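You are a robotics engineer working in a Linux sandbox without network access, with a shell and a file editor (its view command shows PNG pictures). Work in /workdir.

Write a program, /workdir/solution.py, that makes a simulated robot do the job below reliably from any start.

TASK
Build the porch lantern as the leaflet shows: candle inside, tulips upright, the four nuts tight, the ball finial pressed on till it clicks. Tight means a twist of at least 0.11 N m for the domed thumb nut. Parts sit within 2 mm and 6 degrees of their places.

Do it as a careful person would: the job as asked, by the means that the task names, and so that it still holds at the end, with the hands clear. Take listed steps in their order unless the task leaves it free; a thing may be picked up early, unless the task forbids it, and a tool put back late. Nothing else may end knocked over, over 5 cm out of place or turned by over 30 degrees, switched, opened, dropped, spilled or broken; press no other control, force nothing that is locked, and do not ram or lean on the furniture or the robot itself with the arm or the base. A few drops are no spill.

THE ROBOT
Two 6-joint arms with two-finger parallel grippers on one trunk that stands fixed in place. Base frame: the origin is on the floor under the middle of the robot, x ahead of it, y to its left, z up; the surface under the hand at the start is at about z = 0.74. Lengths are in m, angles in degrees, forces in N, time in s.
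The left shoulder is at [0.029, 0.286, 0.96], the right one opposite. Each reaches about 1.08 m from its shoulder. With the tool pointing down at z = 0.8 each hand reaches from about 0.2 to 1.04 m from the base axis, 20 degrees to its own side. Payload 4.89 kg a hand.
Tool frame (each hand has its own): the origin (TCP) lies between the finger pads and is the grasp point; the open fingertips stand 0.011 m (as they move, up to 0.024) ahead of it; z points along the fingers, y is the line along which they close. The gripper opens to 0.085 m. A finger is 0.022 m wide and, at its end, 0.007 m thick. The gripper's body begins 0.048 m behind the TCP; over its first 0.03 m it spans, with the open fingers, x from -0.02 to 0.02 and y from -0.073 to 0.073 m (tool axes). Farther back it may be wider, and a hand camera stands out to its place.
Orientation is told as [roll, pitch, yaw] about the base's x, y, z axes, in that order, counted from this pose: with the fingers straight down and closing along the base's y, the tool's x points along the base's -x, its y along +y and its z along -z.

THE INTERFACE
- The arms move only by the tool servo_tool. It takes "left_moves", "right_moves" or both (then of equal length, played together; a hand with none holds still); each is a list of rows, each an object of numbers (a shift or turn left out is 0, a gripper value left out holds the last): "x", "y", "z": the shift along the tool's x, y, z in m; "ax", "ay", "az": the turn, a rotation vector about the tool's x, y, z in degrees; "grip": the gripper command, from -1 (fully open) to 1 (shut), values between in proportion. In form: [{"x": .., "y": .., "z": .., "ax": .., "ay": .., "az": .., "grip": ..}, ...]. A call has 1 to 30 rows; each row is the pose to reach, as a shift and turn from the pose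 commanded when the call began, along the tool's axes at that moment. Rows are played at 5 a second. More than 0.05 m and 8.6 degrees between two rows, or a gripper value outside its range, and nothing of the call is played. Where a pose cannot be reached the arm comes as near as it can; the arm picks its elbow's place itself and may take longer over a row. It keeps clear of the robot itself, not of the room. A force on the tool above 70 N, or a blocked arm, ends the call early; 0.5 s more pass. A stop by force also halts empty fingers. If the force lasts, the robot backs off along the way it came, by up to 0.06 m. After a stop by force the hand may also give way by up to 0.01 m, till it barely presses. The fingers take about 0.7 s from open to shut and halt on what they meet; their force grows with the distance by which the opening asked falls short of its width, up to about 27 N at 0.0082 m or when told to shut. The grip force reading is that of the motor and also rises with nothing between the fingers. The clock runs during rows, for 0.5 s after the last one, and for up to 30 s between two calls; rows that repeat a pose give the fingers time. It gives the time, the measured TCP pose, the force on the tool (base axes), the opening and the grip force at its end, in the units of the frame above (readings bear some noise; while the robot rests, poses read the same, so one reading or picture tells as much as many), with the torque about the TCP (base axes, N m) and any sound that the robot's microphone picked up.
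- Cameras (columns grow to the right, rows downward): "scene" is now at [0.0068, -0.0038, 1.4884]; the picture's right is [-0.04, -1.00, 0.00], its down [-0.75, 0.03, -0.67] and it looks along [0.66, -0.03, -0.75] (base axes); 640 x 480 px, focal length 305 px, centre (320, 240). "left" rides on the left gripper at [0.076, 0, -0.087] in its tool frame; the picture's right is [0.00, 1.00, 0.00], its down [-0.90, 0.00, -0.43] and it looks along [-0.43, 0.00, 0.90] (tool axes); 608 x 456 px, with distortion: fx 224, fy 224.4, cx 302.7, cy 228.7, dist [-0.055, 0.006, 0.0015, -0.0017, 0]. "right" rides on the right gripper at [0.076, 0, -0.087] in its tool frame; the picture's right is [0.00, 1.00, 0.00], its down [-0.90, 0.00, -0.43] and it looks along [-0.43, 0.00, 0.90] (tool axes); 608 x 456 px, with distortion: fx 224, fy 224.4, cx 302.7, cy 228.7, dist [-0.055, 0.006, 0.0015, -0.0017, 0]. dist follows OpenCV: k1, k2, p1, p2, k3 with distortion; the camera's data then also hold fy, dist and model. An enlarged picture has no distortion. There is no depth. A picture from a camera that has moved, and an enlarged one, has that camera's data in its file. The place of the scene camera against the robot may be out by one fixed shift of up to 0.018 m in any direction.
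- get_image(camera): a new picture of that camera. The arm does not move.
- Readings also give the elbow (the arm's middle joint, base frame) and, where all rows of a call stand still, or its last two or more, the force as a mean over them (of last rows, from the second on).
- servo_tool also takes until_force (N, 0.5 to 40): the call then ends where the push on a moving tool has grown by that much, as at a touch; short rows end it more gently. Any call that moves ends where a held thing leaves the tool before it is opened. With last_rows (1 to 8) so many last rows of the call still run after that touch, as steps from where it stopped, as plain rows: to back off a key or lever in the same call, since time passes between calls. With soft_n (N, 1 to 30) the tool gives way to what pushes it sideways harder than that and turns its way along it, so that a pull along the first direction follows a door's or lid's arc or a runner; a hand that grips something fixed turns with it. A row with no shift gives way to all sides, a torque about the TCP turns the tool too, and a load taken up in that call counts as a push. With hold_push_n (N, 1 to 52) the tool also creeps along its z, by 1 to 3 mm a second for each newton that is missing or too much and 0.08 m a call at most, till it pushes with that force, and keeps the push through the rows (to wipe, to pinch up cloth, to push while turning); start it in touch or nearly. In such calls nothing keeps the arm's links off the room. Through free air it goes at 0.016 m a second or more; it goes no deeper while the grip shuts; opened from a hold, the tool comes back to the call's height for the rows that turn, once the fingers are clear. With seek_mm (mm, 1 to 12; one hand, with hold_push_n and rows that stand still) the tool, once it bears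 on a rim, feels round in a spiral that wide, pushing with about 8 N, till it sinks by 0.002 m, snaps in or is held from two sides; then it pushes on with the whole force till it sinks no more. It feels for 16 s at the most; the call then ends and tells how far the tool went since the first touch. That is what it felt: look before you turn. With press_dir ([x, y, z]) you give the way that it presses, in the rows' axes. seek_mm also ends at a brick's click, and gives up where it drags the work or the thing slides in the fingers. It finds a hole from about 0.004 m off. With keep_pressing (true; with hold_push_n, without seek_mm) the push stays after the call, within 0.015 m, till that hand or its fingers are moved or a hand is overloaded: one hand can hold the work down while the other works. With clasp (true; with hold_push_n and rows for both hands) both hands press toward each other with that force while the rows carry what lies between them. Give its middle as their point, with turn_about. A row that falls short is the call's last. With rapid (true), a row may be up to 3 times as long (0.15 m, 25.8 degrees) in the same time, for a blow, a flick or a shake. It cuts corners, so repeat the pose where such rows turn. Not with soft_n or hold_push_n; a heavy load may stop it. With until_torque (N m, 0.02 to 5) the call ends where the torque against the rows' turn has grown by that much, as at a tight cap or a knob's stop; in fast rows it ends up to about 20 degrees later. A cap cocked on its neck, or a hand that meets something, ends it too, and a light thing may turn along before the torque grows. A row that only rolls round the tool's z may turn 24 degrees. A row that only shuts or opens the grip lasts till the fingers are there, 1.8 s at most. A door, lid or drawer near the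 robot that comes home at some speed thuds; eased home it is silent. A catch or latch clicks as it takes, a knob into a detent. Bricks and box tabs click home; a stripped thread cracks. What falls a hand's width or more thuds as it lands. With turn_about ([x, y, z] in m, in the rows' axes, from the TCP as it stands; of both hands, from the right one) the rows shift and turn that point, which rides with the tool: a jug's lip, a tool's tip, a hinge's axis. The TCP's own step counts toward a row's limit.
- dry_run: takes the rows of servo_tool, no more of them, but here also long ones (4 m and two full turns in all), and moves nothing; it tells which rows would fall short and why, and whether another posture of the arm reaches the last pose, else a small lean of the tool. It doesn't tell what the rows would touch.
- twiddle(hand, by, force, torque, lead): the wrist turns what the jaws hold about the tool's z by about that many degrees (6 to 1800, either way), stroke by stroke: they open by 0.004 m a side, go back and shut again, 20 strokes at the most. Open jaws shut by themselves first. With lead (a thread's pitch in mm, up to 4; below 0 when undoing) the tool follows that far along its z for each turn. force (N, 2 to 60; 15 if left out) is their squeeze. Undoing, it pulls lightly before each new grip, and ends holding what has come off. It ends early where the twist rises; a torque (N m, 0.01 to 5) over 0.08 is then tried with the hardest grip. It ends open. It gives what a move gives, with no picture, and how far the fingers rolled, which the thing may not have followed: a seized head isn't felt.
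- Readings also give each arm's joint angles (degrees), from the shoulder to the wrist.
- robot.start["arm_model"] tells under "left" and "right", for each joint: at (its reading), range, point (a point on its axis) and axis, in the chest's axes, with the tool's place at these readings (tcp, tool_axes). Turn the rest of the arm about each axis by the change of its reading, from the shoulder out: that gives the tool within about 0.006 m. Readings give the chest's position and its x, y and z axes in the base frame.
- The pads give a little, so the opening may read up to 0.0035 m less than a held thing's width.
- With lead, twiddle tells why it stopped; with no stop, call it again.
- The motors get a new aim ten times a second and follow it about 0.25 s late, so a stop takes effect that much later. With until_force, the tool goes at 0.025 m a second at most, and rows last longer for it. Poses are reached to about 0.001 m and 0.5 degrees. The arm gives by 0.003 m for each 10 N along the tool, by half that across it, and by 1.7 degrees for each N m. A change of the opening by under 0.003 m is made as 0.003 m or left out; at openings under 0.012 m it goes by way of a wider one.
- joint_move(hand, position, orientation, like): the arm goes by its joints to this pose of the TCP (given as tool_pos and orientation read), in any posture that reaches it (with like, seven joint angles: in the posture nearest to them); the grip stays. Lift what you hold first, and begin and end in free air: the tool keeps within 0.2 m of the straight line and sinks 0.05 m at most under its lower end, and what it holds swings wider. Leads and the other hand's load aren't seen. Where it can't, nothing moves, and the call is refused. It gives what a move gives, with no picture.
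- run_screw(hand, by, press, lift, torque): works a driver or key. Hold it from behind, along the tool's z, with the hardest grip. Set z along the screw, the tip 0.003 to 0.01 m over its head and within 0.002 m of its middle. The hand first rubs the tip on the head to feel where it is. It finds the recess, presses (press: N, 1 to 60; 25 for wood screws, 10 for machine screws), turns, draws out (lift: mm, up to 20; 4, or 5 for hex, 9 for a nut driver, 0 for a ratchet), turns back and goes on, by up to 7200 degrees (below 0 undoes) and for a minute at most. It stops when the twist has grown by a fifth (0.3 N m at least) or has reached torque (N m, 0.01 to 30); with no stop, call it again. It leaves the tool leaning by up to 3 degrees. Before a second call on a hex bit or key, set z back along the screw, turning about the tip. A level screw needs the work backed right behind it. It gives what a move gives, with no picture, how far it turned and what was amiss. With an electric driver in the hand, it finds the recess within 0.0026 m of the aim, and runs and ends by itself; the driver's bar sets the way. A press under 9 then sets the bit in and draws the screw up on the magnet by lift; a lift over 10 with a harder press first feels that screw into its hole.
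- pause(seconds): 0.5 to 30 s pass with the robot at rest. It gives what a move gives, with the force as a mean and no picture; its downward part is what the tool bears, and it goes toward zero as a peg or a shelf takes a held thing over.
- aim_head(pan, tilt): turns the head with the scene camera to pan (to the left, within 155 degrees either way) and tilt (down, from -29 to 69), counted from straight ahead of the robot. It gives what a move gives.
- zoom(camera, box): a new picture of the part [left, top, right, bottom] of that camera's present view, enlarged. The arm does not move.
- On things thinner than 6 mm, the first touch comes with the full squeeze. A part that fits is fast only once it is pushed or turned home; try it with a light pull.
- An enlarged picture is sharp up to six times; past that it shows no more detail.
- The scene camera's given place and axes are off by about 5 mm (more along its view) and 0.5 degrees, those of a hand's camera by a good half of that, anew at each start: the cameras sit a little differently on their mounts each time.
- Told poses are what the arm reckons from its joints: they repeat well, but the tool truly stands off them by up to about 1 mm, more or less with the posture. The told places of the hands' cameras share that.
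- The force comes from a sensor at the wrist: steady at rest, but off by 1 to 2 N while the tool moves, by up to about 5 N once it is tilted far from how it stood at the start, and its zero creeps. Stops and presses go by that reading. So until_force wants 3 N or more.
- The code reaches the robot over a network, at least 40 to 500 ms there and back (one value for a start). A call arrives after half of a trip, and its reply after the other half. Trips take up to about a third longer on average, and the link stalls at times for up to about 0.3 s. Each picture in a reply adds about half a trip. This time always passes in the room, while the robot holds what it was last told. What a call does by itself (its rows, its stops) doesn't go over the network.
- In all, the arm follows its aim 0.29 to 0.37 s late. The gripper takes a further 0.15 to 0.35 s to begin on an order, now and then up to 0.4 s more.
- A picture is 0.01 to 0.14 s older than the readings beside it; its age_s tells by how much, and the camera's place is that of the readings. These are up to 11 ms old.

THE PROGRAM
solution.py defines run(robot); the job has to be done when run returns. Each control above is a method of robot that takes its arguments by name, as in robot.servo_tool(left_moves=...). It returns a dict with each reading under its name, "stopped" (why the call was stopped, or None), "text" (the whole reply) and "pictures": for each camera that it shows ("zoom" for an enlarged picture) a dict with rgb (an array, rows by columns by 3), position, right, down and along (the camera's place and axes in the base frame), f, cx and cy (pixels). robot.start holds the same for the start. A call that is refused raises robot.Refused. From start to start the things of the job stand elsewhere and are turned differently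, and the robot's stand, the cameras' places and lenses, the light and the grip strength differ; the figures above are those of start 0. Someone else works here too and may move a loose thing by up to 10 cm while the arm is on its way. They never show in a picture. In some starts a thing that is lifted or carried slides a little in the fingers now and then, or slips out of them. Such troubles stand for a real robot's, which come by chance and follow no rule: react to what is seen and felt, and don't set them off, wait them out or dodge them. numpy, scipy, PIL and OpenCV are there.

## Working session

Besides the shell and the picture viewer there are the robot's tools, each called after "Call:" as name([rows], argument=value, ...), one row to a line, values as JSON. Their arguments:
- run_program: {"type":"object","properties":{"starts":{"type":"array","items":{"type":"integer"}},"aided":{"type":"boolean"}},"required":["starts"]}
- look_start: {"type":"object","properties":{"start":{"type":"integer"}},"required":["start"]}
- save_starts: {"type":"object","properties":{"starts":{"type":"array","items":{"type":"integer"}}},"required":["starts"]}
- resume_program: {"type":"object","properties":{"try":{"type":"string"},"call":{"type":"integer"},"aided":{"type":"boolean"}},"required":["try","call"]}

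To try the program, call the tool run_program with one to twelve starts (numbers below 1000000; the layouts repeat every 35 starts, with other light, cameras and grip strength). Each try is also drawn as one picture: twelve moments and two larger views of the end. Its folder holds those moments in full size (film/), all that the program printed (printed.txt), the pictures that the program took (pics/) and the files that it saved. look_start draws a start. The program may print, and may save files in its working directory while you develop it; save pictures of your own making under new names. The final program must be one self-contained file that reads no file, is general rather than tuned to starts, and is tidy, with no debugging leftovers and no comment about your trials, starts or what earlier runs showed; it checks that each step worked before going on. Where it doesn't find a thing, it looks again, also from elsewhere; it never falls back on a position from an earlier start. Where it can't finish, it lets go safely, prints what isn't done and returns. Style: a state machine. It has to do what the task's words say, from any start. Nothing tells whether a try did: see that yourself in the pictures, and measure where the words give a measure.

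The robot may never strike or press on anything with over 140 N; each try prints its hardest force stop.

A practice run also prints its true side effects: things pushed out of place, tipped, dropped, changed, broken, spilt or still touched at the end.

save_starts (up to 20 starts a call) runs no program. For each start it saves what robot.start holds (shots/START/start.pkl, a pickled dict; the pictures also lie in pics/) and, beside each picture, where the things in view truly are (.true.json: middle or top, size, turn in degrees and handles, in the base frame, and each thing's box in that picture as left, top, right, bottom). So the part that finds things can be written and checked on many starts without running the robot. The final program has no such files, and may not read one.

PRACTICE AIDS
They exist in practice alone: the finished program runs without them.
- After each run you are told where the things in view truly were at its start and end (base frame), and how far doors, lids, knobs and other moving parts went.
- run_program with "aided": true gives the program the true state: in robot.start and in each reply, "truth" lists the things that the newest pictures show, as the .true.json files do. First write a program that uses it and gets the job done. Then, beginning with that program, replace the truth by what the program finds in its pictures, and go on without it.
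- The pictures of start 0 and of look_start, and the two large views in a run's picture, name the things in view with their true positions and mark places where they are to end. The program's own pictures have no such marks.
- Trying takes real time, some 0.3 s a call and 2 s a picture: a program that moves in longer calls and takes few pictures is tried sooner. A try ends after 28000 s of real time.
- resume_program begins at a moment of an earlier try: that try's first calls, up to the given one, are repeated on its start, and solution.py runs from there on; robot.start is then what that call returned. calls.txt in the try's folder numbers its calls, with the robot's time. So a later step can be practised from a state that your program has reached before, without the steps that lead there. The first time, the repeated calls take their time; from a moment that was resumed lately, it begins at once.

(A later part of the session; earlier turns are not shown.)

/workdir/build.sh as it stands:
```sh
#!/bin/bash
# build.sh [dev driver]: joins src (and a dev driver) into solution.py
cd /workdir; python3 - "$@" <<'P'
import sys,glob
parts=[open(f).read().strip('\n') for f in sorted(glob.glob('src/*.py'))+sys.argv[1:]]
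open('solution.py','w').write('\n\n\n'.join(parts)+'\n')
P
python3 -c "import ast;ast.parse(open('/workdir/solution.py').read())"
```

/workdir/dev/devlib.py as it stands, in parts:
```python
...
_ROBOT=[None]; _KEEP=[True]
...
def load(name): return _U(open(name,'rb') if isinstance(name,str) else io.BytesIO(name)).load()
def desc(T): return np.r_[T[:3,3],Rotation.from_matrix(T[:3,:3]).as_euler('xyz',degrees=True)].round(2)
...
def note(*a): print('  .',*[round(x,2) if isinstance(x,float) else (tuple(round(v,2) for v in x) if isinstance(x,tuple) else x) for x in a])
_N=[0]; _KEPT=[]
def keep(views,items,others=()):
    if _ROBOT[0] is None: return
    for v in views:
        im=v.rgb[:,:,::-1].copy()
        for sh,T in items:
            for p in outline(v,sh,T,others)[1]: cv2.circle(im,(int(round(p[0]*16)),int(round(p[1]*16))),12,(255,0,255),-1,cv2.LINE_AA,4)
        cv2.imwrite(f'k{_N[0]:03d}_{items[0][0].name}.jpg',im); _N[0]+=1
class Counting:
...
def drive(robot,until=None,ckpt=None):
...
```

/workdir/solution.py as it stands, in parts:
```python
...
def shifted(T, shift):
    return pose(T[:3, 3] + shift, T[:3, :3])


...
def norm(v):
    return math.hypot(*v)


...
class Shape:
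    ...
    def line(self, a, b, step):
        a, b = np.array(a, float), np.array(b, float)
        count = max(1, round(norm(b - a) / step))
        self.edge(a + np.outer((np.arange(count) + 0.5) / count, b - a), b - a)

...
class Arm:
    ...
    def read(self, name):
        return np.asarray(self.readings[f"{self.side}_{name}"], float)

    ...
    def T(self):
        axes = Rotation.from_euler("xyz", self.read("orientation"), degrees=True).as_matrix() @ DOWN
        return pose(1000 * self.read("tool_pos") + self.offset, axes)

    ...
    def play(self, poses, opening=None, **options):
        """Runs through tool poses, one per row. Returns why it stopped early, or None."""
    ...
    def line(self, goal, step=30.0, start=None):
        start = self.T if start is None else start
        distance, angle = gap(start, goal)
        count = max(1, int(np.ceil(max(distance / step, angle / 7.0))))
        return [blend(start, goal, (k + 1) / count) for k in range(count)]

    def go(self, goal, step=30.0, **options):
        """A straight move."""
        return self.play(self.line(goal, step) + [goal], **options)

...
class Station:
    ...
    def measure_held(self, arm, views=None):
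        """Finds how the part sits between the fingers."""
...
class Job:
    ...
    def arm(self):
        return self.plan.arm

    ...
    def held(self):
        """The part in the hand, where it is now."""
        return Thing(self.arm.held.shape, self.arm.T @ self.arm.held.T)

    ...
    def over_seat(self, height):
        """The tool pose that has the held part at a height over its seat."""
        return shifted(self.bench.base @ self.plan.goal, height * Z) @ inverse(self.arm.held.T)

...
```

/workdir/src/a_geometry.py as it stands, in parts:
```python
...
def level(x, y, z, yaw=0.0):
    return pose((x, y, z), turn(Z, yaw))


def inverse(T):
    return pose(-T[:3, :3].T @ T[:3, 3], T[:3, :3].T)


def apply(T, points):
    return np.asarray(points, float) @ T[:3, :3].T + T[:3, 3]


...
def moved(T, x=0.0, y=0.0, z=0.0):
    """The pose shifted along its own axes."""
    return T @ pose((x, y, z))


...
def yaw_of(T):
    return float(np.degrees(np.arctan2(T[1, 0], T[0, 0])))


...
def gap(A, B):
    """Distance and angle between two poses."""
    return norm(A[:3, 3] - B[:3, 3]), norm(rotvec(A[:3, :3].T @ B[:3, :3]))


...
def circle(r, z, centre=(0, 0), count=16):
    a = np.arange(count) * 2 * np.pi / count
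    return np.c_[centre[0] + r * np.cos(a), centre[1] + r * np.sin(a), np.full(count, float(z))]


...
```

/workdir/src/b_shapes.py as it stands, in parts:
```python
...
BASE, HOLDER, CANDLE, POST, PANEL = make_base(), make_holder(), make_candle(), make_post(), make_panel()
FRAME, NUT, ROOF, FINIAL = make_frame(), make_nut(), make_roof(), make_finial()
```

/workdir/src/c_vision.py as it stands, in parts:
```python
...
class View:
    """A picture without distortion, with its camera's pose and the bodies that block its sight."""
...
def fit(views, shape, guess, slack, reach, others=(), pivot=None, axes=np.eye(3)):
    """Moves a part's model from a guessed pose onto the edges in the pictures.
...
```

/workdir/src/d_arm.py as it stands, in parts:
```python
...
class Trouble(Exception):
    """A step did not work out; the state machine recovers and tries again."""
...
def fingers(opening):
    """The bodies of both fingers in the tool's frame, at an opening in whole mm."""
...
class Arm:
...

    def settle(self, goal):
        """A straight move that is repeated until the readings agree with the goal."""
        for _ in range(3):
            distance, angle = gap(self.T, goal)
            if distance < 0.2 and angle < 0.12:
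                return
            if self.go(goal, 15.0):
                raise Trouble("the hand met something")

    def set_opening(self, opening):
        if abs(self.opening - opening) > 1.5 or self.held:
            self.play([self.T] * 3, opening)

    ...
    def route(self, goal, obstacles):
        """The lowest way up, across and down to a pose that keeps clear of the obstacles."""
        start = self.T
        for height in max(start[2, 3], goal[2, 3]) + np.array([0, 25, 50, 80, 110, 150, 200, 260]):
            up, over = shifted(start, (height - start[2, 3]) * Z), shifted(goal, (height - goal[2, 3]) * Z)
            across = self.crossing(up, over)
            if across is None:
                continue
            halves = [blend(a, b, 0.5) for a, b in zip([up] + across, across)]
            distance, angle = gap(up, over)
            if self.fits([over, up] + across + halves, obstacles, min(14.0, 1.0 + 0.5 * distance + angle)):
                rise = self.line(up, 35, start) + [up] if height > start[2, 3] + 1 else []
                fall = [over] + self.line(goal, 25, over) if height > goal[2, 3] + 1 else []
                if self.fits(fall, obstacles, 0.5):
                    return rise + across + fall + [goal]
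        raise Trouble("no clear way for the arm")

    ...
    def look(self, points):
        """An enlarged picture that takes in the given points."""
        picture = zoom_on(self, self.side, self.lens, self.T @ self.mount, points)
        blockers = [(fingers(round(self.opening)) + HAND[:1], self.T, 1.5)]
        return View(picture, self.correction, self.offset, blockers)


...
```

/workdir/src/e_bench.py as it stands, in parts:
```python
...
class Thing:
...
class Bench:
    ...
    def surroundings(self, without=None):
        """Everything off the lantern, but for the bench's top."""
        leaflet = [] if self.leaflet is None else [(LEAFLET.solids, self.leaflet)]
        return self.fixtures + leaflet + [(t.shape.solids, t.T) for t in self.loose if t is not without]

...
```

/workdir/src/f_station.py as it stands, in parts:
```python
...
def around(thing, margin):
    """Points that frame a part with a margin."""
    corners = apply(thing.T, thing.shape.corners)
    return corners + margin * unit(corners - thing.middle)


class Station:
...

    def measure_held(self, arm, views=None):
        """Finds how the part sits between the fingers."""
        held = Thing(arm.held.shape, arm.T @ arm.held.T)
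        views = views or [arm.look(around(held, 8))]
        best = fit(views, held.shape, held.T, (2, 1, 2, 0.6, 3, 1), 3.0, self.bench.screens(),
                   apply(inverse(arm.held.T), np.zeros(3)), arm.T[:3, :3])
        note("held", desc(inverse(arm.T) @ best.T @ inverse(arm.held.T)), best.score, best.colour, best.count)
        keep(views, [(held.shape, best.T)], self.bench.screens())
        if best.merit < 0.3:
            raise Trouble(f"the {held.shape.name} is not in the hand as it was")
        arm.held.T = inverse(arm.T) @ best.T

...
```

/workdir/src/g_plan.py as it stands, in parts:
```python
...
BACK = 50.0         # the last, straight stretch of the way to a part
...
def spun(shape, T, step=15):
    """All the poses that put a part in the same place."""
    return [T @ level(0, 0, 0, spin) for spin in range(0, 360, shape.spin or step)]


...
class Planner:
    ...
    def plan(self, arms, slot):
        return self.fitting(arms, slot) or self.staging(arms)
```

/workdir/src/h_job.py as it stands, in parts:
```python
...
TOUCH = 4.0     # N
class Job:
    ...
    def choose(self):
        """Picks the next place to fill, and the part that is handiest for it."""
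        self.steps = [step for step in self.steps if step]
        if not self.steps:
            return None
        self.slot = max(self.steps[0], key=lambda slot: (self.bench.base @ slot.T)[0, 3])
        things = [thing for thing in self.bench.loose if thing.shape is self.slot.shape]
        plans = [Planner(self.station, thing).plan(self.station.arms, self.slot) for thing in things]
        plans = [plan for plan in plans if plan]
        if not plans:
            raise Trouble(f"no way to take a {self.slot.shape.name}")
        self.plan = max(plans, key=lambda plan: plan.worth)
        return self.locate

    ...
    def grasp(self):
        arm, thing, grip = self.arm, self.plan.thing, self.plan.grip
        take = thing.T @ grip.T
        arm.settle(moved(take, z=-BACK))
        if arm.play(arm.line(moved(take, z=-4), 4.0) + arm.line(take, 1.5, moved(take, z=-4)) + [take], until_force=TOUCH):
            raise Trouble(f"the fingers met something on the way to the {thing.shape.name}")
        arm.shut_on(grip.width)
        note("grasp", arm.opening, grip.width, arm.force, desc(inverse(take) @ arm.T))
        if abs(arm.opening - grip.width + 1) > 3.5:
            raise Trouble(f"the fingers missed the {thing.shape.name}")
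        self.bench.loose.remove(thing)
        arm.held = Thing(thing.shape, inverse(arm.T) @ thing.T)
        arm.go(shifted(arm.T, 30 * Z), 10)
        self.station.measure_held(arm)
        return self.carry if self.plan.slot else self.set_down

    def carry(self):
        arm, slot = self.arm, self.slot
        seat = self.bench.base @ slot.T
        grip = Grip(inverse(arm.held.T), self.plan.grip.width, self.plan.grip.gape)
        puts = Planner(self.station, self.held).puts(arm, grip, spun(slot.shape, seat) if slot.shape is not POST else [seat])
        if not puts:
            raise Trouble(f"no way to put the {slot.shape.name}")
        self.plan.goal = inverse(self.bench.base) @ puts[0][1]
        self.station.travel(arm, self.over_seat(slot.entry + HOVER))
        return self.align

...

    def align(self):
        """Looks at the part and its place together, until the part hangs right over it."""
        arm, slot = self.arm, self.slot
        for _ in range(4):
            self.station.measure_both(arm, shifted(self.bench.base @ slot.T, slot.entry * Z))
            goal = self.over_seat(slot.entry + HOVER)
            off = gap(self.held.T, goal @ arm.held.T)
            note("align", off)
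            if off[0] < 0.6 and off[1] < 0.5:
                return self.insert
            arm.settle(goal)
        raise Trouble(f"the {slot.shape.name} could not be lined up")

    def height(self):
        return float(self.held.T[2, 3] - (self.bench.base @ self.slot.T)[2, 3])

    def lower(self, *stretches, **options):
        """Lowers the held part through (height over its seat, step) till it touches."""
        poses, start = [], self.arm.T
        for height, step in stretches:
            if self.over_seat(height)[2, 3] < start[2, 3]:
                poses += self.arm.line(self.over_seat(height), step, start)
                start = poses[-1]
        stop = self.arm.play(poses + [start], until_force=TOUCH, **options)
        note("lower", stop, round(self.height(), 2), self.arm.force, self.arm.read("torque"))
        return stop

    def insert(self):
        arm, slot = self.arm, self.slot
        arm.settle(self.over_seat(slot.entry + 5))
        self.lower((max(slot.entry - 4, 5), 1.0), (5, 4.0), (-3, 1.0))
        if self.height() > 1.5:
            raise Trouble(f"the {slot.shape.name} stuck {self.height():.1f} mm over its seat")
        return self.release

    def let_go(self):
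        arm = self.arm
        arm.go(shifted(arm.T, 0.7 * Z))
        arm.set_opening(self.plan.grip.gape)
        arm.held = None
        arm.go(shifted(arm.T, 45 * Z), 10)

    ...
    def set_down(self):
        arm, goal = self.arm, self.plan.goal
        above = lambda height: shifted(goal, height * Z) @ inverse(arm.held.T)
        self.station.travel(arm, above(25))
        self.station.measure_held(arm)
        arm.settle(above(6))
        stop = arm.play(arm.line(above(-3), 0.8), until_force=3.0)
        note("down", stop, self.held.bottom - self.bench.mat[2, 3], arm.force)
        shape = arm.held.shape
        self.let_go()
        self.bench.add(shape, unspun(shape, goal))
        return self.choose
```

```bash
cd /workdir; cat runs/012*/printed.txt | cut -c1-200
```

```text
far [-0.4 -0.3 -0.4] [-0.3 -0.1 -0.2] 3.1
['stopped', 'text', '2.86 times; it has an f, cx and cy of its own', 'truth', 'pictures']
2.86 times; it has an f, cx and cy of its own
[ 580.8    28.66 1032.3  -179.99   -0.    179.98] [ 581.    28.5 1032.   180.     0.   180. ] dict_keys(['position', 'right', 'down', 'along', 'f', 'cx', 'cy', 'age_s', 'rgb'])
  away [1. 0. 0.] [0.  0.3 0. ] [ 0.1  0.4 -0.1] 5.6
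back [1. 0. 0.] [-0.3 -0.2  0. ] [-0.3 -0.2  0.1] 8.1
  away [-1. -0. -0.] [0.  0.5 0. ] [-0.1  0.5  0. ] 10.5
back [-1. -0. -0.] [-0.2  0.3 -0.1] [-0.2  0.3 -0.2] 13.0
  away [0. 1. 0.] [-0.6  0.2 -0.2] [-0.6  0.3 -0.1] 15.4
back [0. 1. 0.] [-0.1  0.1 -0.2] [-0.2  0.1 -0.2] 17.8
  away [-0. -1. -0.] [ 0.4 -0.1  0. ] [ 0.3 -0.1 -0.2] 20.3
back [-0. -1. -0.] [-0.2  0.2 -0.1] [-0.1  0.2  0. ] 22.7
  away [0. 0. 1.] [-0.1  0.3  0.4] [-0.1  0.3  0.5] 25.1
back [0. 0. 1.] [-0.2  0.2  0.2] [-0.2  0.2  0.1] 27.6
  away [-0. -0. -1.] [ 0.2  0.2 -0.2] [ 0.3  0.2 -0.3] 30.1
back [-0. -0. -1.] [0.  0.1 0. ] [0.  0.1 0.1] 32.5
  away [1. 0. 0.] [ 0.  -0.   0.4] [ 0.  -0.   0.3] 34.9
back [1. 0. 0.] [-0.2 -0.4  0.2] [-0.2 -0.5  0.3] 37.3
  away [-1. -0. -0.] [-0.1 -0.1  0.1] [-0.2 -0.1  0.2] 39.8
back [-1. -0. -0.] [-0.3 -0.6  0.3] [-0.3 -0.6  0.2] 42.2
  away [0. 1. 0.] [-0.3  0.5  0.2] [-0.3  0.5  0.3] 44.6
back [0. 1. 0.] [-0.2 -0.6  0.2] [-0.2 -0.6  0.1] 47.1
  away [-0. -1. -0.] [ 0.5 -0.3  0.1] [ 0.5 -0.4  0. ] 49.5
back [-0. -1. -0.] [ 0.  -0.2  0.1] [ 0.1 -0.1  0.2] 52.0
  away [0. 0. 1.] [ 0.  -0.3  0.3] [-0.1 -0.3  0.4] 54.4
back [0. 0. 1.] [ 0.  -0.2  0.3] [ 0.  -0.2  0.2] 56.8
  away [-0. -0. -1.] [-0.1 -0.3  0. ] [-0.1 -0.3 -0.1] 59.3
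back [-0. -0. -1.] [-0.1 -0.3  0.1] [-0.1 -0.3  0.2] 61.7
down2 [ 0.  -0.3  0. ] [ 0.  -0.3  0.1] 64.2
down2 [-0.2 -0.  -0.1] [-0.2 -0.   0. ] 66.6
down2 [-0.1 -0.3 -0.1] [-0.1 -0.3  0. ] 69.0
down2 [ 0.1 -0.3  0.3] [ 0.1 -0.3  0.4] 71.5
down2 [ 0.  -0.2  0.2] [ 0.  -0.2  0.3] 74.0
down2 [-0.1 -0.3  0.3] [-0.1 -0.3  0.4] 76.4
x.25 [-0.35 -0.3   0.3 ] [-0.35 -0.3   0.4 ] 78.7
x.25 [-0.6 -0.3  0.3] [-0.6 -0.3  0.4] 80.9
x.25 [-0.85 -0.3   0.3 ] [-0.85 -0.3   0.4 ] 83.1
x.25 [ 0.  -0.3  0.4] [-0.1 -0.3  0.5] 85.4
x.25 [-0.35 -0.3   0.5 ] [-0.35 -0.3   0.4 ] 87.6
x.25 [-0.6 -0.3  0.4] [-0.6 -0.3  0.5] 89.9
x.25 [-0.85 -0.3   0.5 ] [-0.85 -0.3   0.4 ] 92.1
x.25 [-1.1 -0.3  0.5] [-1.1 -0.3  0.4] 94.3
y.25 [-1.1  -0.55  0.5 ] [-1.1  -0.65  0.4 ] 96.6
y.25 [-0.6  0.3  0.4] [-0.6  0.3  0.3] 98.8
y.25 [-0.7   0.05  0.4 ] [-0.7   0.05  0.4 ] 101.0
y.25 [-0.7 -0.2  0.4] [-0.6 -0.2  0.4] 103.3
y.25 [-0.7  -0.45  0.4 ] [-0.6  -0.45  0.4 ] 105.5
y.25 [-0.7 -0.7  0.4] [-0.7 -0.7  0.4] 107.7
y.25 [-0.8  -0.15  0.5 ] [-0.8  -0.25  0.4 ] 110.0
y.25 [-0.8 -0.5  0.4] [-0.8 -0.5  0.4] 112.2
up [-1.  -0.4  0. ] [-0.9 -0.3 -0.2] 114.6
down slow [-0.5 -0.3  0.5] [-0.5 -0.3  0.5] 119.0
up [-0.6 -0.5  0.1] [-0.6 -0.5  0. ] 121.5
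down slow [-0.3 -0.4 -0.1] [-0.3 -0.4  0. ] 125.9
up [-0.6 -0.3  0.3] [-0.6 -0.3  0.1] 128.3
down slow [-0.3 -0.5  0.4] [-0.3 -0.5  0.5] 132.8
```

```bash
cd /workdir && for d in runs/009_* runs/010_*; do echo $d $(stat -c '%y' $d/solution.py | cut -c12-19) $(ls -t $d/pics | tail -1 | xargs -I{} stat -c '%y' $d/pics/{} | cut -c12-19) $(stat -c '%y' $d/film.png | cut -c12-19) $(ls $d/pics | wc -l) $(wc -l < $d/calls.txt) $(tail -1 $d/calls.txt | cut -c1-80); done; ls -l --time-style=full-iso runs/010_start22/*.pkl runs/010_start22/k00[0-9]* | awk '{print $7,$9}'; head -5 runs/010_start22/calls.txt | cut -c1-200; nproc; ps aux --sort=-%cpu | head -5 | cut -c1-150
```

```text
runs/009_start0 15:39:35 00:00:00 00:00:00 50 47 47 92.2 s zoom
runs/009_start13 15:39:21 00:00:00 00:00:00 46 41 41 82.4 s zoom
runs/009_start2 15:39:34 00:00:00 00:00:00 46 41 41 89.8 s zoom
runs/009_start22 15:39:21 00:00:00 00:00:00 48 44 44 90.1 s zoom
runs/009_start4 15:39:20 00:00:00 00:00:00 48 44 44 87.7 s zoom
runs/009_start5 15:39:21 00:00:00 00:00:00 36 33 33 74.1 s zoom
runs/010_start0 16:10:51 00:00:00 00:00:00 54 52 52 132.7 s zoom
runs/010_start22 16:10:51 00:00:00 00:00:00 132 190 190 342.5 s servo_tool
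16:12:54.346392917 runs/010_start22/ck0045_choose.pkl
16:13:24.154391578 runs/010_start22/ck0059_align.pkl
16:13:37.285661624 runs/010_start22/ck0076_insert.pkl
16:13:45.178901717 runs/010_start22/ck0083_choose.pkl
16:14:08.406389591 runs/010_start22/ck0099_align.pkl
16:14:17.394389187 runs/010_start22/ck0111_insert.pkl
16:14:28.110928194 runs/010_start22/ck0118_choose.pkl
16:14:49.062387765 runs/010_start22/ck0132_align.pkl
16:15:03.486397432 runs/010_start22/ck0149_insert.pkl
16:15:24.670386166 runs/010_start22/ck0157_choose.pkl
16:15:45.570149274 runs/010_start22/ck0170_align.pkl
16:13:07.186392340 runs/010_start22/k000_holder.jpg
16:13:11.992173336 runs/010_start22/k001_holder.jpg
16:13:12.002392124 runs/010_start22/k002_holder.jpg
16:13:20.100290617 runs/010_start22/k003_holder.jpg
16:13:25.575755905 runs/010_start22/k004_holder.jpg
16:13:25.666391510 runs/010_start22/k005_base.jpg
16:13:25.676653458 runs/010_start22/k006_base.jpg
16:13:29.578391334 runs/010_start22/k007_holder.jpg
16:13:29.697206046 runs/010_start22/k008_base.jpg
16:13:29.710391328 runs/010_start22/k009_base.jpg
1 4.0 s servo_tool
2 6.7 s servo_tool
3 6.8 s zoom
4 10.3 s servo_tool
5 10.4 s zoom
2
USER       PID %CPU %MEM    VSZ   RSS TTY      STAT START   TIME COMMAND
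agent     2761  3.0  0.0   5776  3036 ?        S    16:21   0:00 bash /dev/fd/3
root         1  0.6  0.3  65364 13148 ?        S<Ll 15:01   0:33 /process_api --firecracker-init --addr 0.0.0.0:2024 --max-ws-buffer-size 32768 --bloc
root      1448  0.6  0.0      0     0 ?        I    15:28   0:21 [kdamond.0]
```

```bash
cd /workdir && cat > res.sh <<'E'
#!/bin/bash
# res.sh CKFILE dev/eN.py : builds solution.py with the checkpoint embedded as CKPT
cd /workdir; python3 - "$1" <<'P'
import sys,base64,zlib
open('tmp/ck.py','w').write('CKPT=%r\n'%base64.b64encode(zlib.compress(open(sys.argv[1],'rb').read(),9)).decode())
P
shift; ./build.sh dev/devlib.py tmp/ck.py "$@"; wc -c solution.py
E
chmod +x res.sh; cat >> dev/devlib.py <<'P'
def revive(robot):
    robot=Counting(robot); _ROBOT[0]=robot
    job,name,robot.n,_N[0]=load(zlib.decompress(base64.b64decode(CKPT))); return job
P
cat > dev/e9.py <<'P'
def run(robot):
    job=revive(robot); arm=job.arm; slot=job.slot
    print(desc(arm.T), desc(job.held.T), desc(job.bench.base))
    for d in [(0,0)]+[(x,0) for x in (-2,-1.3,-0.7,0.7,1.3,2)]+[(0,y) for y in (-2,-1.3,-0.7,0.7,1.3,2)]:
        at=lambda h: shifted(job.over_seat(slot.entry+h),(*d,0))
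        for k in range(4):
            arm.play([at(6),at(3),at(3)])
            if norm((arm.T-at(3))[:2,3])<0.35: break
        e0=(arm.T-at(3))[:3,3]
        stop=arm.play(arm.line(at(-8),1.0),until_force=4.0)
        print(d,k,e0,'stop' if stop else 'free',(arm.T-at(0))[:3,3],arm.force,arm.read('torque'))
        arm.go(shifted(arm.T,(at(8)[2,3]-arm.T[2,3])*Z),4)
        job.station.measure_held(arm)
P
./res.sh runs/010_start22/ck0149_insert.pkl dev/e9.py
```

```text
95887 solution.py
```

Call:
resume_program(try="010_start22", call=149, aided=true)

```text
start 22: the program ran to its end; ended at 379 s after 66 calls; force stops 0; side effects: fl post0 is still touched; picture: runs/013_start22/film.png
truly, at the start (base frame, m): lantern base middle [0.554, -0.05, 0.828], turned 180.0 degrees; candle holder middle [0.497, -0.33, 0.758], turned 162.0 degrees; battery candle middle [0.42, 0.026, 0.776], turned 110.0 degrees; grooved corner post middle [0.595, 0.08, 0.809], turned -90.0 degrees; tulip panel middle [0.57, -0.2, 0.807], turned -90.0 degrees; grooved corner post middle [0.675, 0.08, 0.809], turned -90.0 degrees; tulip panel middle [0.615, -0.2, 0.807], turned -90.0 degrees; grooved corner post middle [0.595, 0.14, 0.809], turned 0.0 degrees; tulip panel middle [0.66, -0.2, 0.807], turned -90.0 degrees; grooved corner post middle [0.675, 0.14, 0.809], turned 0.0 degrees; tulip panel middle [0.705, -0.2, 0.807], turned -90.0 degrees; lantern top frame middle [0.67, 0.255, 0.766], turned -90.0 degrees; lantern roof middle [0.758, -0.362, 0.779], turned -41.0 degrees; domed thumb nut middle [0.538, -0.245, 0.756], turned -53.0 degrees; domed thumb nut middle [0.669, 0.018, 0.756], turned 45.0 degrees; domed thumb nut middle [0.548, 0.136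, 0.756], turned 80.0 degrees
truly, at the end (base frame, m): lantern base middle [0.554, -0.05, 0.828], turned 180.0 degrees; candle holder middle [0.554, -0.05, 0.776], turned 179.0 degrees; battery candle middle [0.554, -0.051, 0.801], turned 126.0 degrees; grooved corner post middle [0.604, 0.003, 0.979], turned 179.0 degrees; tulip panel middle [0.57, -0.2, 0.807], turned -90.0 degrees; grooved corner post middle [0.675, 0.08, 0.809], turned -90.0 degrees; tulip panel middle [0.615, -0.2, 0.807], turned -90.0 degrees; grooved corner post middle [0.595, 0.14, 0.809], turned 0.0 degrees; tulip panel middle [0.66, -0.2, 0.807], turned -90.0 degrees; grooved corner post middle [0.675, 0.14, 0.809], turned 0.0 degrees; tulip panel middle [0.705, -0.2, 0.807], turned -90.0 degrees; lantern top frame middle [0.67, 0.255, 0.766], turned -90.0 degrees; lantern roof middle [0.758, -0.362, 0.779], turned -40.0 degrees; domed thumb nut middle [0.538, -0.245, 0.756], turned -53.0 degrees; domed thumb nut middle [0.669, 0.018, 0.756], turned 45.0 degrees; domed thumb nut middle [0.548, 0.136, 0.756], turned 80.0 degrees
[ 603.6    1.2 1043.5 -179.9    0.4   88.7] [604.01  -2.23 923.85   0.17  -0.21  -0.7 ] [553.77 -51.84 751.83   0.     0.    -0.3 ]
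(0, 0) 3 [-0.23 -0.08  0.03] free [-0.03 -0.18 -7.87] [-0.3  0.8 -0.2] [-0.11 -0.03  0.01]
  . held [ 0.32 -0.1   0.2   0.03 -0.03 -0.04] 0.89 0.97 82
(-2, 0) 2 [-0.03  0.25  0.43] stop [-0.33  0.35 -4.47] [-0.1 -0.1  0.5] [-0.01 -0.03  0.  ]
  . held [ 0.03 -0.22 -0.17 -0.   -0.01 -0.02] 0.88 0.96 82
(-1.3, 0) 0 [0.25 0.19 0.2 ] free [-0.45 -0.51 -7.8 ] [1.8 0.1 0. ] [ 0.02 -0.18  0.  ]
  . held [-0.05  0.15 -0.04  0.03  0.02  0.01] 0.9 0.97 82
(-0.7, 0) 1 [ 0.31 -0.16  0.14] free [-0.09  0.04 -7.86] [ 0.5 -0.4  0.5] [ 0.03 -0.08  0.02]
  . held [ 0.07  0.06 -0.01  0.    0.05  0.06] 0.89 0.96 82
(0.7, 0) 0 [0.07 0.   0.95] free [ 0.07  0.2  -8.65] [-0.9 -0.9  0.8] [-0.17 -0.09  0.01]
  . held [ 0.17 -0.05 -0.01  0.08 -0.06  0.03] 0.88 0.97 82
(1.3, 0) 3 [0.42 0.17 0.46] free [-0.38  0.57 -7.84] [-1.3  0.6  0.7] [-0.07 -0.1   0.01]
  . held [-0.23 -0.18 -0.2  -0.   -0.02  0.  ] 0.89 0.96 82
(2, 0) 0 [-0.26 -0.05 -0.14] stop [ 0.04 -0.25 -4.04] [-0.5 -0.4  0.9] [ 0.04 -0.07  0.01]
  . held [0.03 0.53 0.52 0.04 0.04 0.01] 0.89 0.97 82
(0, -2) 3 [ 0.07  0.07 -0.17] stop [ 0.27  0.17 -5.87] [0.  0.8 0.2] [-0.07  0.03  0.02]
  . held [-0.22 -0.39 -0.56  0.01  0.11  0.02] 0.89 0.97 82
(0, -1.3) 1 [ 0.18  0.16 -0.4 ] free [-0.12  0.16 -7.3 ] [-0.4  1.2  0.4] [ 0.27 -0.1   0.02]
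  . held [-0.04  0.1   0.37 -0.05  0.1   0.08] 0.89 0.97 82
(0, -0.7) 0 [ 0.28 -0.09 -0.07] free [-0.22  0.21 -7.97] [-0.2 -0.1 -0.4] [ 0.04 -0.05  0.01]
  . held [ 0.05  0.19  0.04  0.01 -0.   -0.01] 0.89 0.97 82
(0, 0.7) 1 [ 0.07 -0.24 -0.12] free [-0.03  0.16 -7.72] [-1.2 -1.1  0.6] [-0.2  -0.09  0.02]
  . held [ 0.06 -0.02  0.02  0.05 -0.05 -0.01] 0.89 0.96 82
(0, 1.3) 0 [-0.15 -0.18 -0.33] stop [ 0.05  0.02 -6.23] [-0.5 -0.8 -0.5] [ 0.02 -0.08  0.02]
  . held [-0.34 -0.27 -0.3   0.    0.01  0.  ] 0.88 0.97 82
(0, 2) 0 [0.07 0.09 0.27] stop [-0.33 -0.11 -4.03] [-0.7 -0.2  1.4] [ 0.01 -0.11  0.02]
  . held [ 0.28  0.21  0.23 -0.    0.03  0.01] 0.89 0.96 82
```

```bash
cd /workdir; ls runs | tail -1; cat runs/013*/printed.txt | cut -c1-200
```

```text
013_start22
[ 603.6    1.2 1043.5 -179.9    0.4   88.7] [604.01  -2.23 923.85   0.17  -0.21  -0.7 ] [553.77 -51.84 751.83   0.     0.    -0.3 ]
(0, 0) 3 [-0.23 -0.08  0.03] free [-0.03 -0.18 -7.87] [-0.3  0.8 -0.2] [-0.11 -0.03  0.01]
  . held [ 0.32 -0.1   0.2   0.03 -0.03 -0.04] 0.89 0.97 82
(-2, 0) 2 [-0.03  0.25  0.43] stop [-0.33  0.35 -4.47] [-0.1 -0.1  0.5] [-0.01 -0.03  0.  ]
  . held [ 0.03 -0.22 -0.17 -0.   -0.01 -0.02] 0.88 0.96 82
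(-1.3, 0) 0 [0.25 0.19 0.2 ] free [-0.45 -0.51 -7.8 ] [1.8 0.1 0. ] [ 0.02 -0.18  0.  ]
  . held [-0.05  0.15 -0.04  0.03  0.02  0.01] 0.9 0.97 82
(-0.7, 0) 1 [ 0.31 -0.16  0.14] free [-0.09  0.04 -7.86] [ 0.5 -0.4  0.5] [ 0.03 -0.08  0.02]
  . held [ 0.07  0.06 -0.01  0.    0.05  0.06] 0.89 0.96 82
(0.7, 0) 0 [0.07 0.   0.95] free [ 0.07  0.2  -8.65] [-0.9 -0.9  0.8] [-0.17 -0.09  0.01]
  . held [ 0.17 -0.05 -0.01  0.08 -0.06  0.03] 0.88 0.97 82
(1.3, 0) 3 [0.42 0.17 0.46] free [-0.38  0.57 -7.84] [-1.3  0.6  0.7] [-0.07 -0.1   0.01]
  . held [-0.23 -0.18 -0.2  -0.   -0.02  0.  ] 0.89 0.96 82
(2, 0) 0 [-0.26 -0.05 -0.14] stop [ 0.04 -0.25 -4.04] [-0.5 -0.4  0.9] [ 0.04 -0.07  0.01]
  . held [0.03 0.53 0.52 0.04 0.04 0.01] 0.89 0.97 82
(0, -2) 3 [ 0.07  0.07 -0.17] stop [ 0.27  0.17 -5.87] [0.  0.8 0.2] [-0.07  0.03  0.02]
  . held [-0.22 -0.39 -0.56  0.01  0.11  0.02] 0.89 0.97 82
(0, -1.3) 1 [ 0.18  0.16 -0.4 ] free [-0.12  0.16 -7.3 ] [-0.4  1.2  0.4] [ 0.27 -0.1   0.02]
  . held [-0.04  0.1   0.37 -0.05  0.1   0.08] 0.89 0.97 82
(0, -0.7) 0 [ 0.28 -0.09 -0.07] free [-0.22  0.21 -7.97] [-0.2 -0.1 -0.4] [ 0.04 -0.05  0.01]
  . held [ 0.05  0.19  0.04  0.01 -0.   -0.01] 0.89 0.97 82
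(0, 0.7) 1 [ 0.07 -0.24 -0.12] free [-0.03  0.16 -7.72] [-1.2 -1.1  0.6] [-0.2  -0.09  0.02]
  . held [ 0.06 -0.02  0.02  0.05 -0.05 -0.01] 0.89 0.96 82
(0, 1.3) 0 [-0.15 -0.18 -0.33] stop [ 0.05  0.02 -6.23] [-0.5 -0.8 -0.5] [ 0.02 -0.08  0.02]
  . held [-0.34 -0.27 -0.3   0.    0.01  0.  ] 0.88 0.97 82
(0, 2) 0 [0.07 0.09 0.27] stop [-0.33 -0.11 -4.03] [-0.7 -0.2  1.4] [ 0.01 -0.11  0.02]
  . held [ 0.28  0.21  0.23 -0.    0.03  0.01] 0.89 0.96 82
```

```bash
cd /workdir
python3 - <<'P'
import re
def sub(f,a,b,n=1):
    s=open(f).read(); assert s.count(a)>=1,(f,a); open(f,'w').write(s.replace(a,b) if n==0 else s.replace(a,b,n))
f='src/d_arm.py'
s=open(f).read()
a=s.index('    def settle(self, goal):'); b=s.index('    def set_opening')
s=s[:a]+'''    def settle(self, goal, tolerance):
        """Comes down on a pose again and again, until the readings agree with it sideways."""
        for _ in range(5):
            if self.play(self.line(shifted(goal, 3 * Z), 12.0) + [goal] * 2):
                raise Trouble("the hand met something")
            if norm((self.T - goal)[:2, 3]) < tolerance:
                return

'''+s[b:]
s=s.replace("return rise + across + fall + [goal]","return rise + across + fall + [goal] * 3")
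s=s.replace('''        return View(picture, self.correction, self.offset, blockers)
''','''        view = View(picture, self.correction, self.offset, blockers)
        view.tool = view.told @ inverse(self.mount)
        return view
''')
open(f,'w').write(s)
f='src/f_station.py'
s=open(f).read()
a=s.index('    def measure_held(')
s=s[:a]+'''    def measure_held(self, arm, view=None):
        """Finds how the part sits between the fingers."""
        shape = arm.held.shape
        view = view or arm.look(around(Thing(shape, arm.T @ arm.held.T), 8))
        best = fit([view], shape, view.tool @ arm.held.T, (2, 1, 2, 0.6, 3, 1), 3.0, self.bench.screens(),
                   apply(inverse(arm.held.T), np.zeros(3)), view.tool[:3, :3])
        note("held", desc(inverse(view.tool) @ best.T @ inverse(arm.held.T)), best.score, best.colour, best.count)
        keep([view], [(shape, best.T)], self.bench.screens())
        if best.merit < 0.3:
            raise Trouble(f"the {shape.name} is not in the hand as it was")
        arm.held.T = inverse(view.tool) @ best.T

    def measure_both(self, arm, mouth):
        """Finds the held part and the lantern from the same standpoint; `mouth` is where they are to meet."""
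        bench, held = self.bench, Thing(arm.held.shape, arm.T @ arm.held.T)
        lantern = bench.lantern()
        views = [arm.look(np.r_[around(held, 6), apply(bench.base, mouth) + circle(20, 0)]),
                 arm.look(around(Thing(lantern, bench.base), 10))]
        self.measure_held(arm, views[0])
        screens = [(held.shape.solids, arm.T @ arm.held.T, 1.0)] + [(s, T, 0.5) for s, T in bench.surroundings()]
        best = fit(views, lantern, bench.base, (3, 3, 0.1, 0.02, 0.02, 2), 3.0, screens)
        note("lantern", desc(inverse(bench.base) @ best.T), best.score, best.colour, best.count)
        keep(views, [(lantern, best.T)], screens)
        if best.score < 0.3:
            raise Trouble("the lantern is not where it was")
        base = level(0, 0, bench.base[2, 3], yaw_of(best.T))
        base[:2, 3] = (apply(best.T, mouth) - apply(base, mouth))[:2]
        bench.base = base
'''
open(f,'w').write(s)
f='src/h_job.py'
s=open(f).read()
s=s.replace("arm.settle(moved(take, z=-BACK))","arm.settle(moved(take, z=-BACK), 0.7)")
s=s.replace("spun(slot.shape, seat) if slot.shape is not POST else [seat]","spun(slot.shape, seat)")
s=s.replace("arm.settle(above(6))","arm.settle(above(6), 1.5)")
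a=s.index('    def align(self):'); b=s.index('    def let_go')
s=s[:a]+'''    def align(self):
        """Looks at the part and its place together, until the part hangs right over it."""
        arm, slot = self.arm, self.slot
        for _ in range(4):
            self.station.measure_both(arm, slot.T[:3, 3] + slot.entry * Z)
            goal = self.over_seat(slot.entry + 5)
            aside, angle = norm((self.held.T - goal @ arm.held.T)[:2, 3]), gap(arm.T, goal)[1]
            note("align", aside, angle)
            arm.settle(goal, 0.4)
            if aside < 2.5 and angle < 1.5:
                return self.insert
        raise Trouble(f"the {slot.shape.name} could not be lined up")

    def height(self):
        return float(self.held.T[2, 3] - (self.bench.base @ self.slot.T)[2, 3])

    def lower(self, *stretches, force=TOUCH, **options):
        """Lowers the held part through (height over its seat, step) till it touches."""
        poses, start = [], self.arm.T
        for height, step in stretches:
            if self.over_seat(height)[2, 3] < start[2, 3]:
                poses += self.arm.line(self.over_seat(height), step, start)
                start = poses[-1]
        stop = self.arm.play(poses + [start], until_force=force, **options)
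        note("lower", bool(stop), round(self.height(), 2), self.arm.force, self.arm.read("torque"))
        return stop

    def insert(self):
        arm, slot = self.arm, self.slot
        self.lower((max(slot.entry - 7, 4), 1.5), (4, 5.0), (-5, 1.2))
        if slot.shape is NUT:
            return self.tighten
        if slot.shape is FINIAL:
            return self.press
        if self.height() > 1.5:
            self.tries += 1
            if self.tries > 3:
                raise Trouble(f"the {slot.shape.name} stuck {self.height():.1f} mm over its seat")
            arm.go(shifted(arm.T, (slot.entry + 8 - self.height()) * Z), 8)
            return self.align
        return self.release

    def tighten(self):
        raise Trouble("tighten")

    def press(self):
        raise Trouble("press")

'''+s[b:]
s=s.replace("        self.plan = max(plans, key=lambda plan: plan.worth)\n","        self.plan, self.tries = max(plans, key=lambda plan: plan.worth), 0\n")
open(f,'w').write(s)
P
cat > dev/e7.py <<'P'
def run(robot):
    drive(robot,ckpt=globals().get('CKPT'))
P
./build.sh dev/devlib.py dev/e7.py
```

```text
(no output)
```

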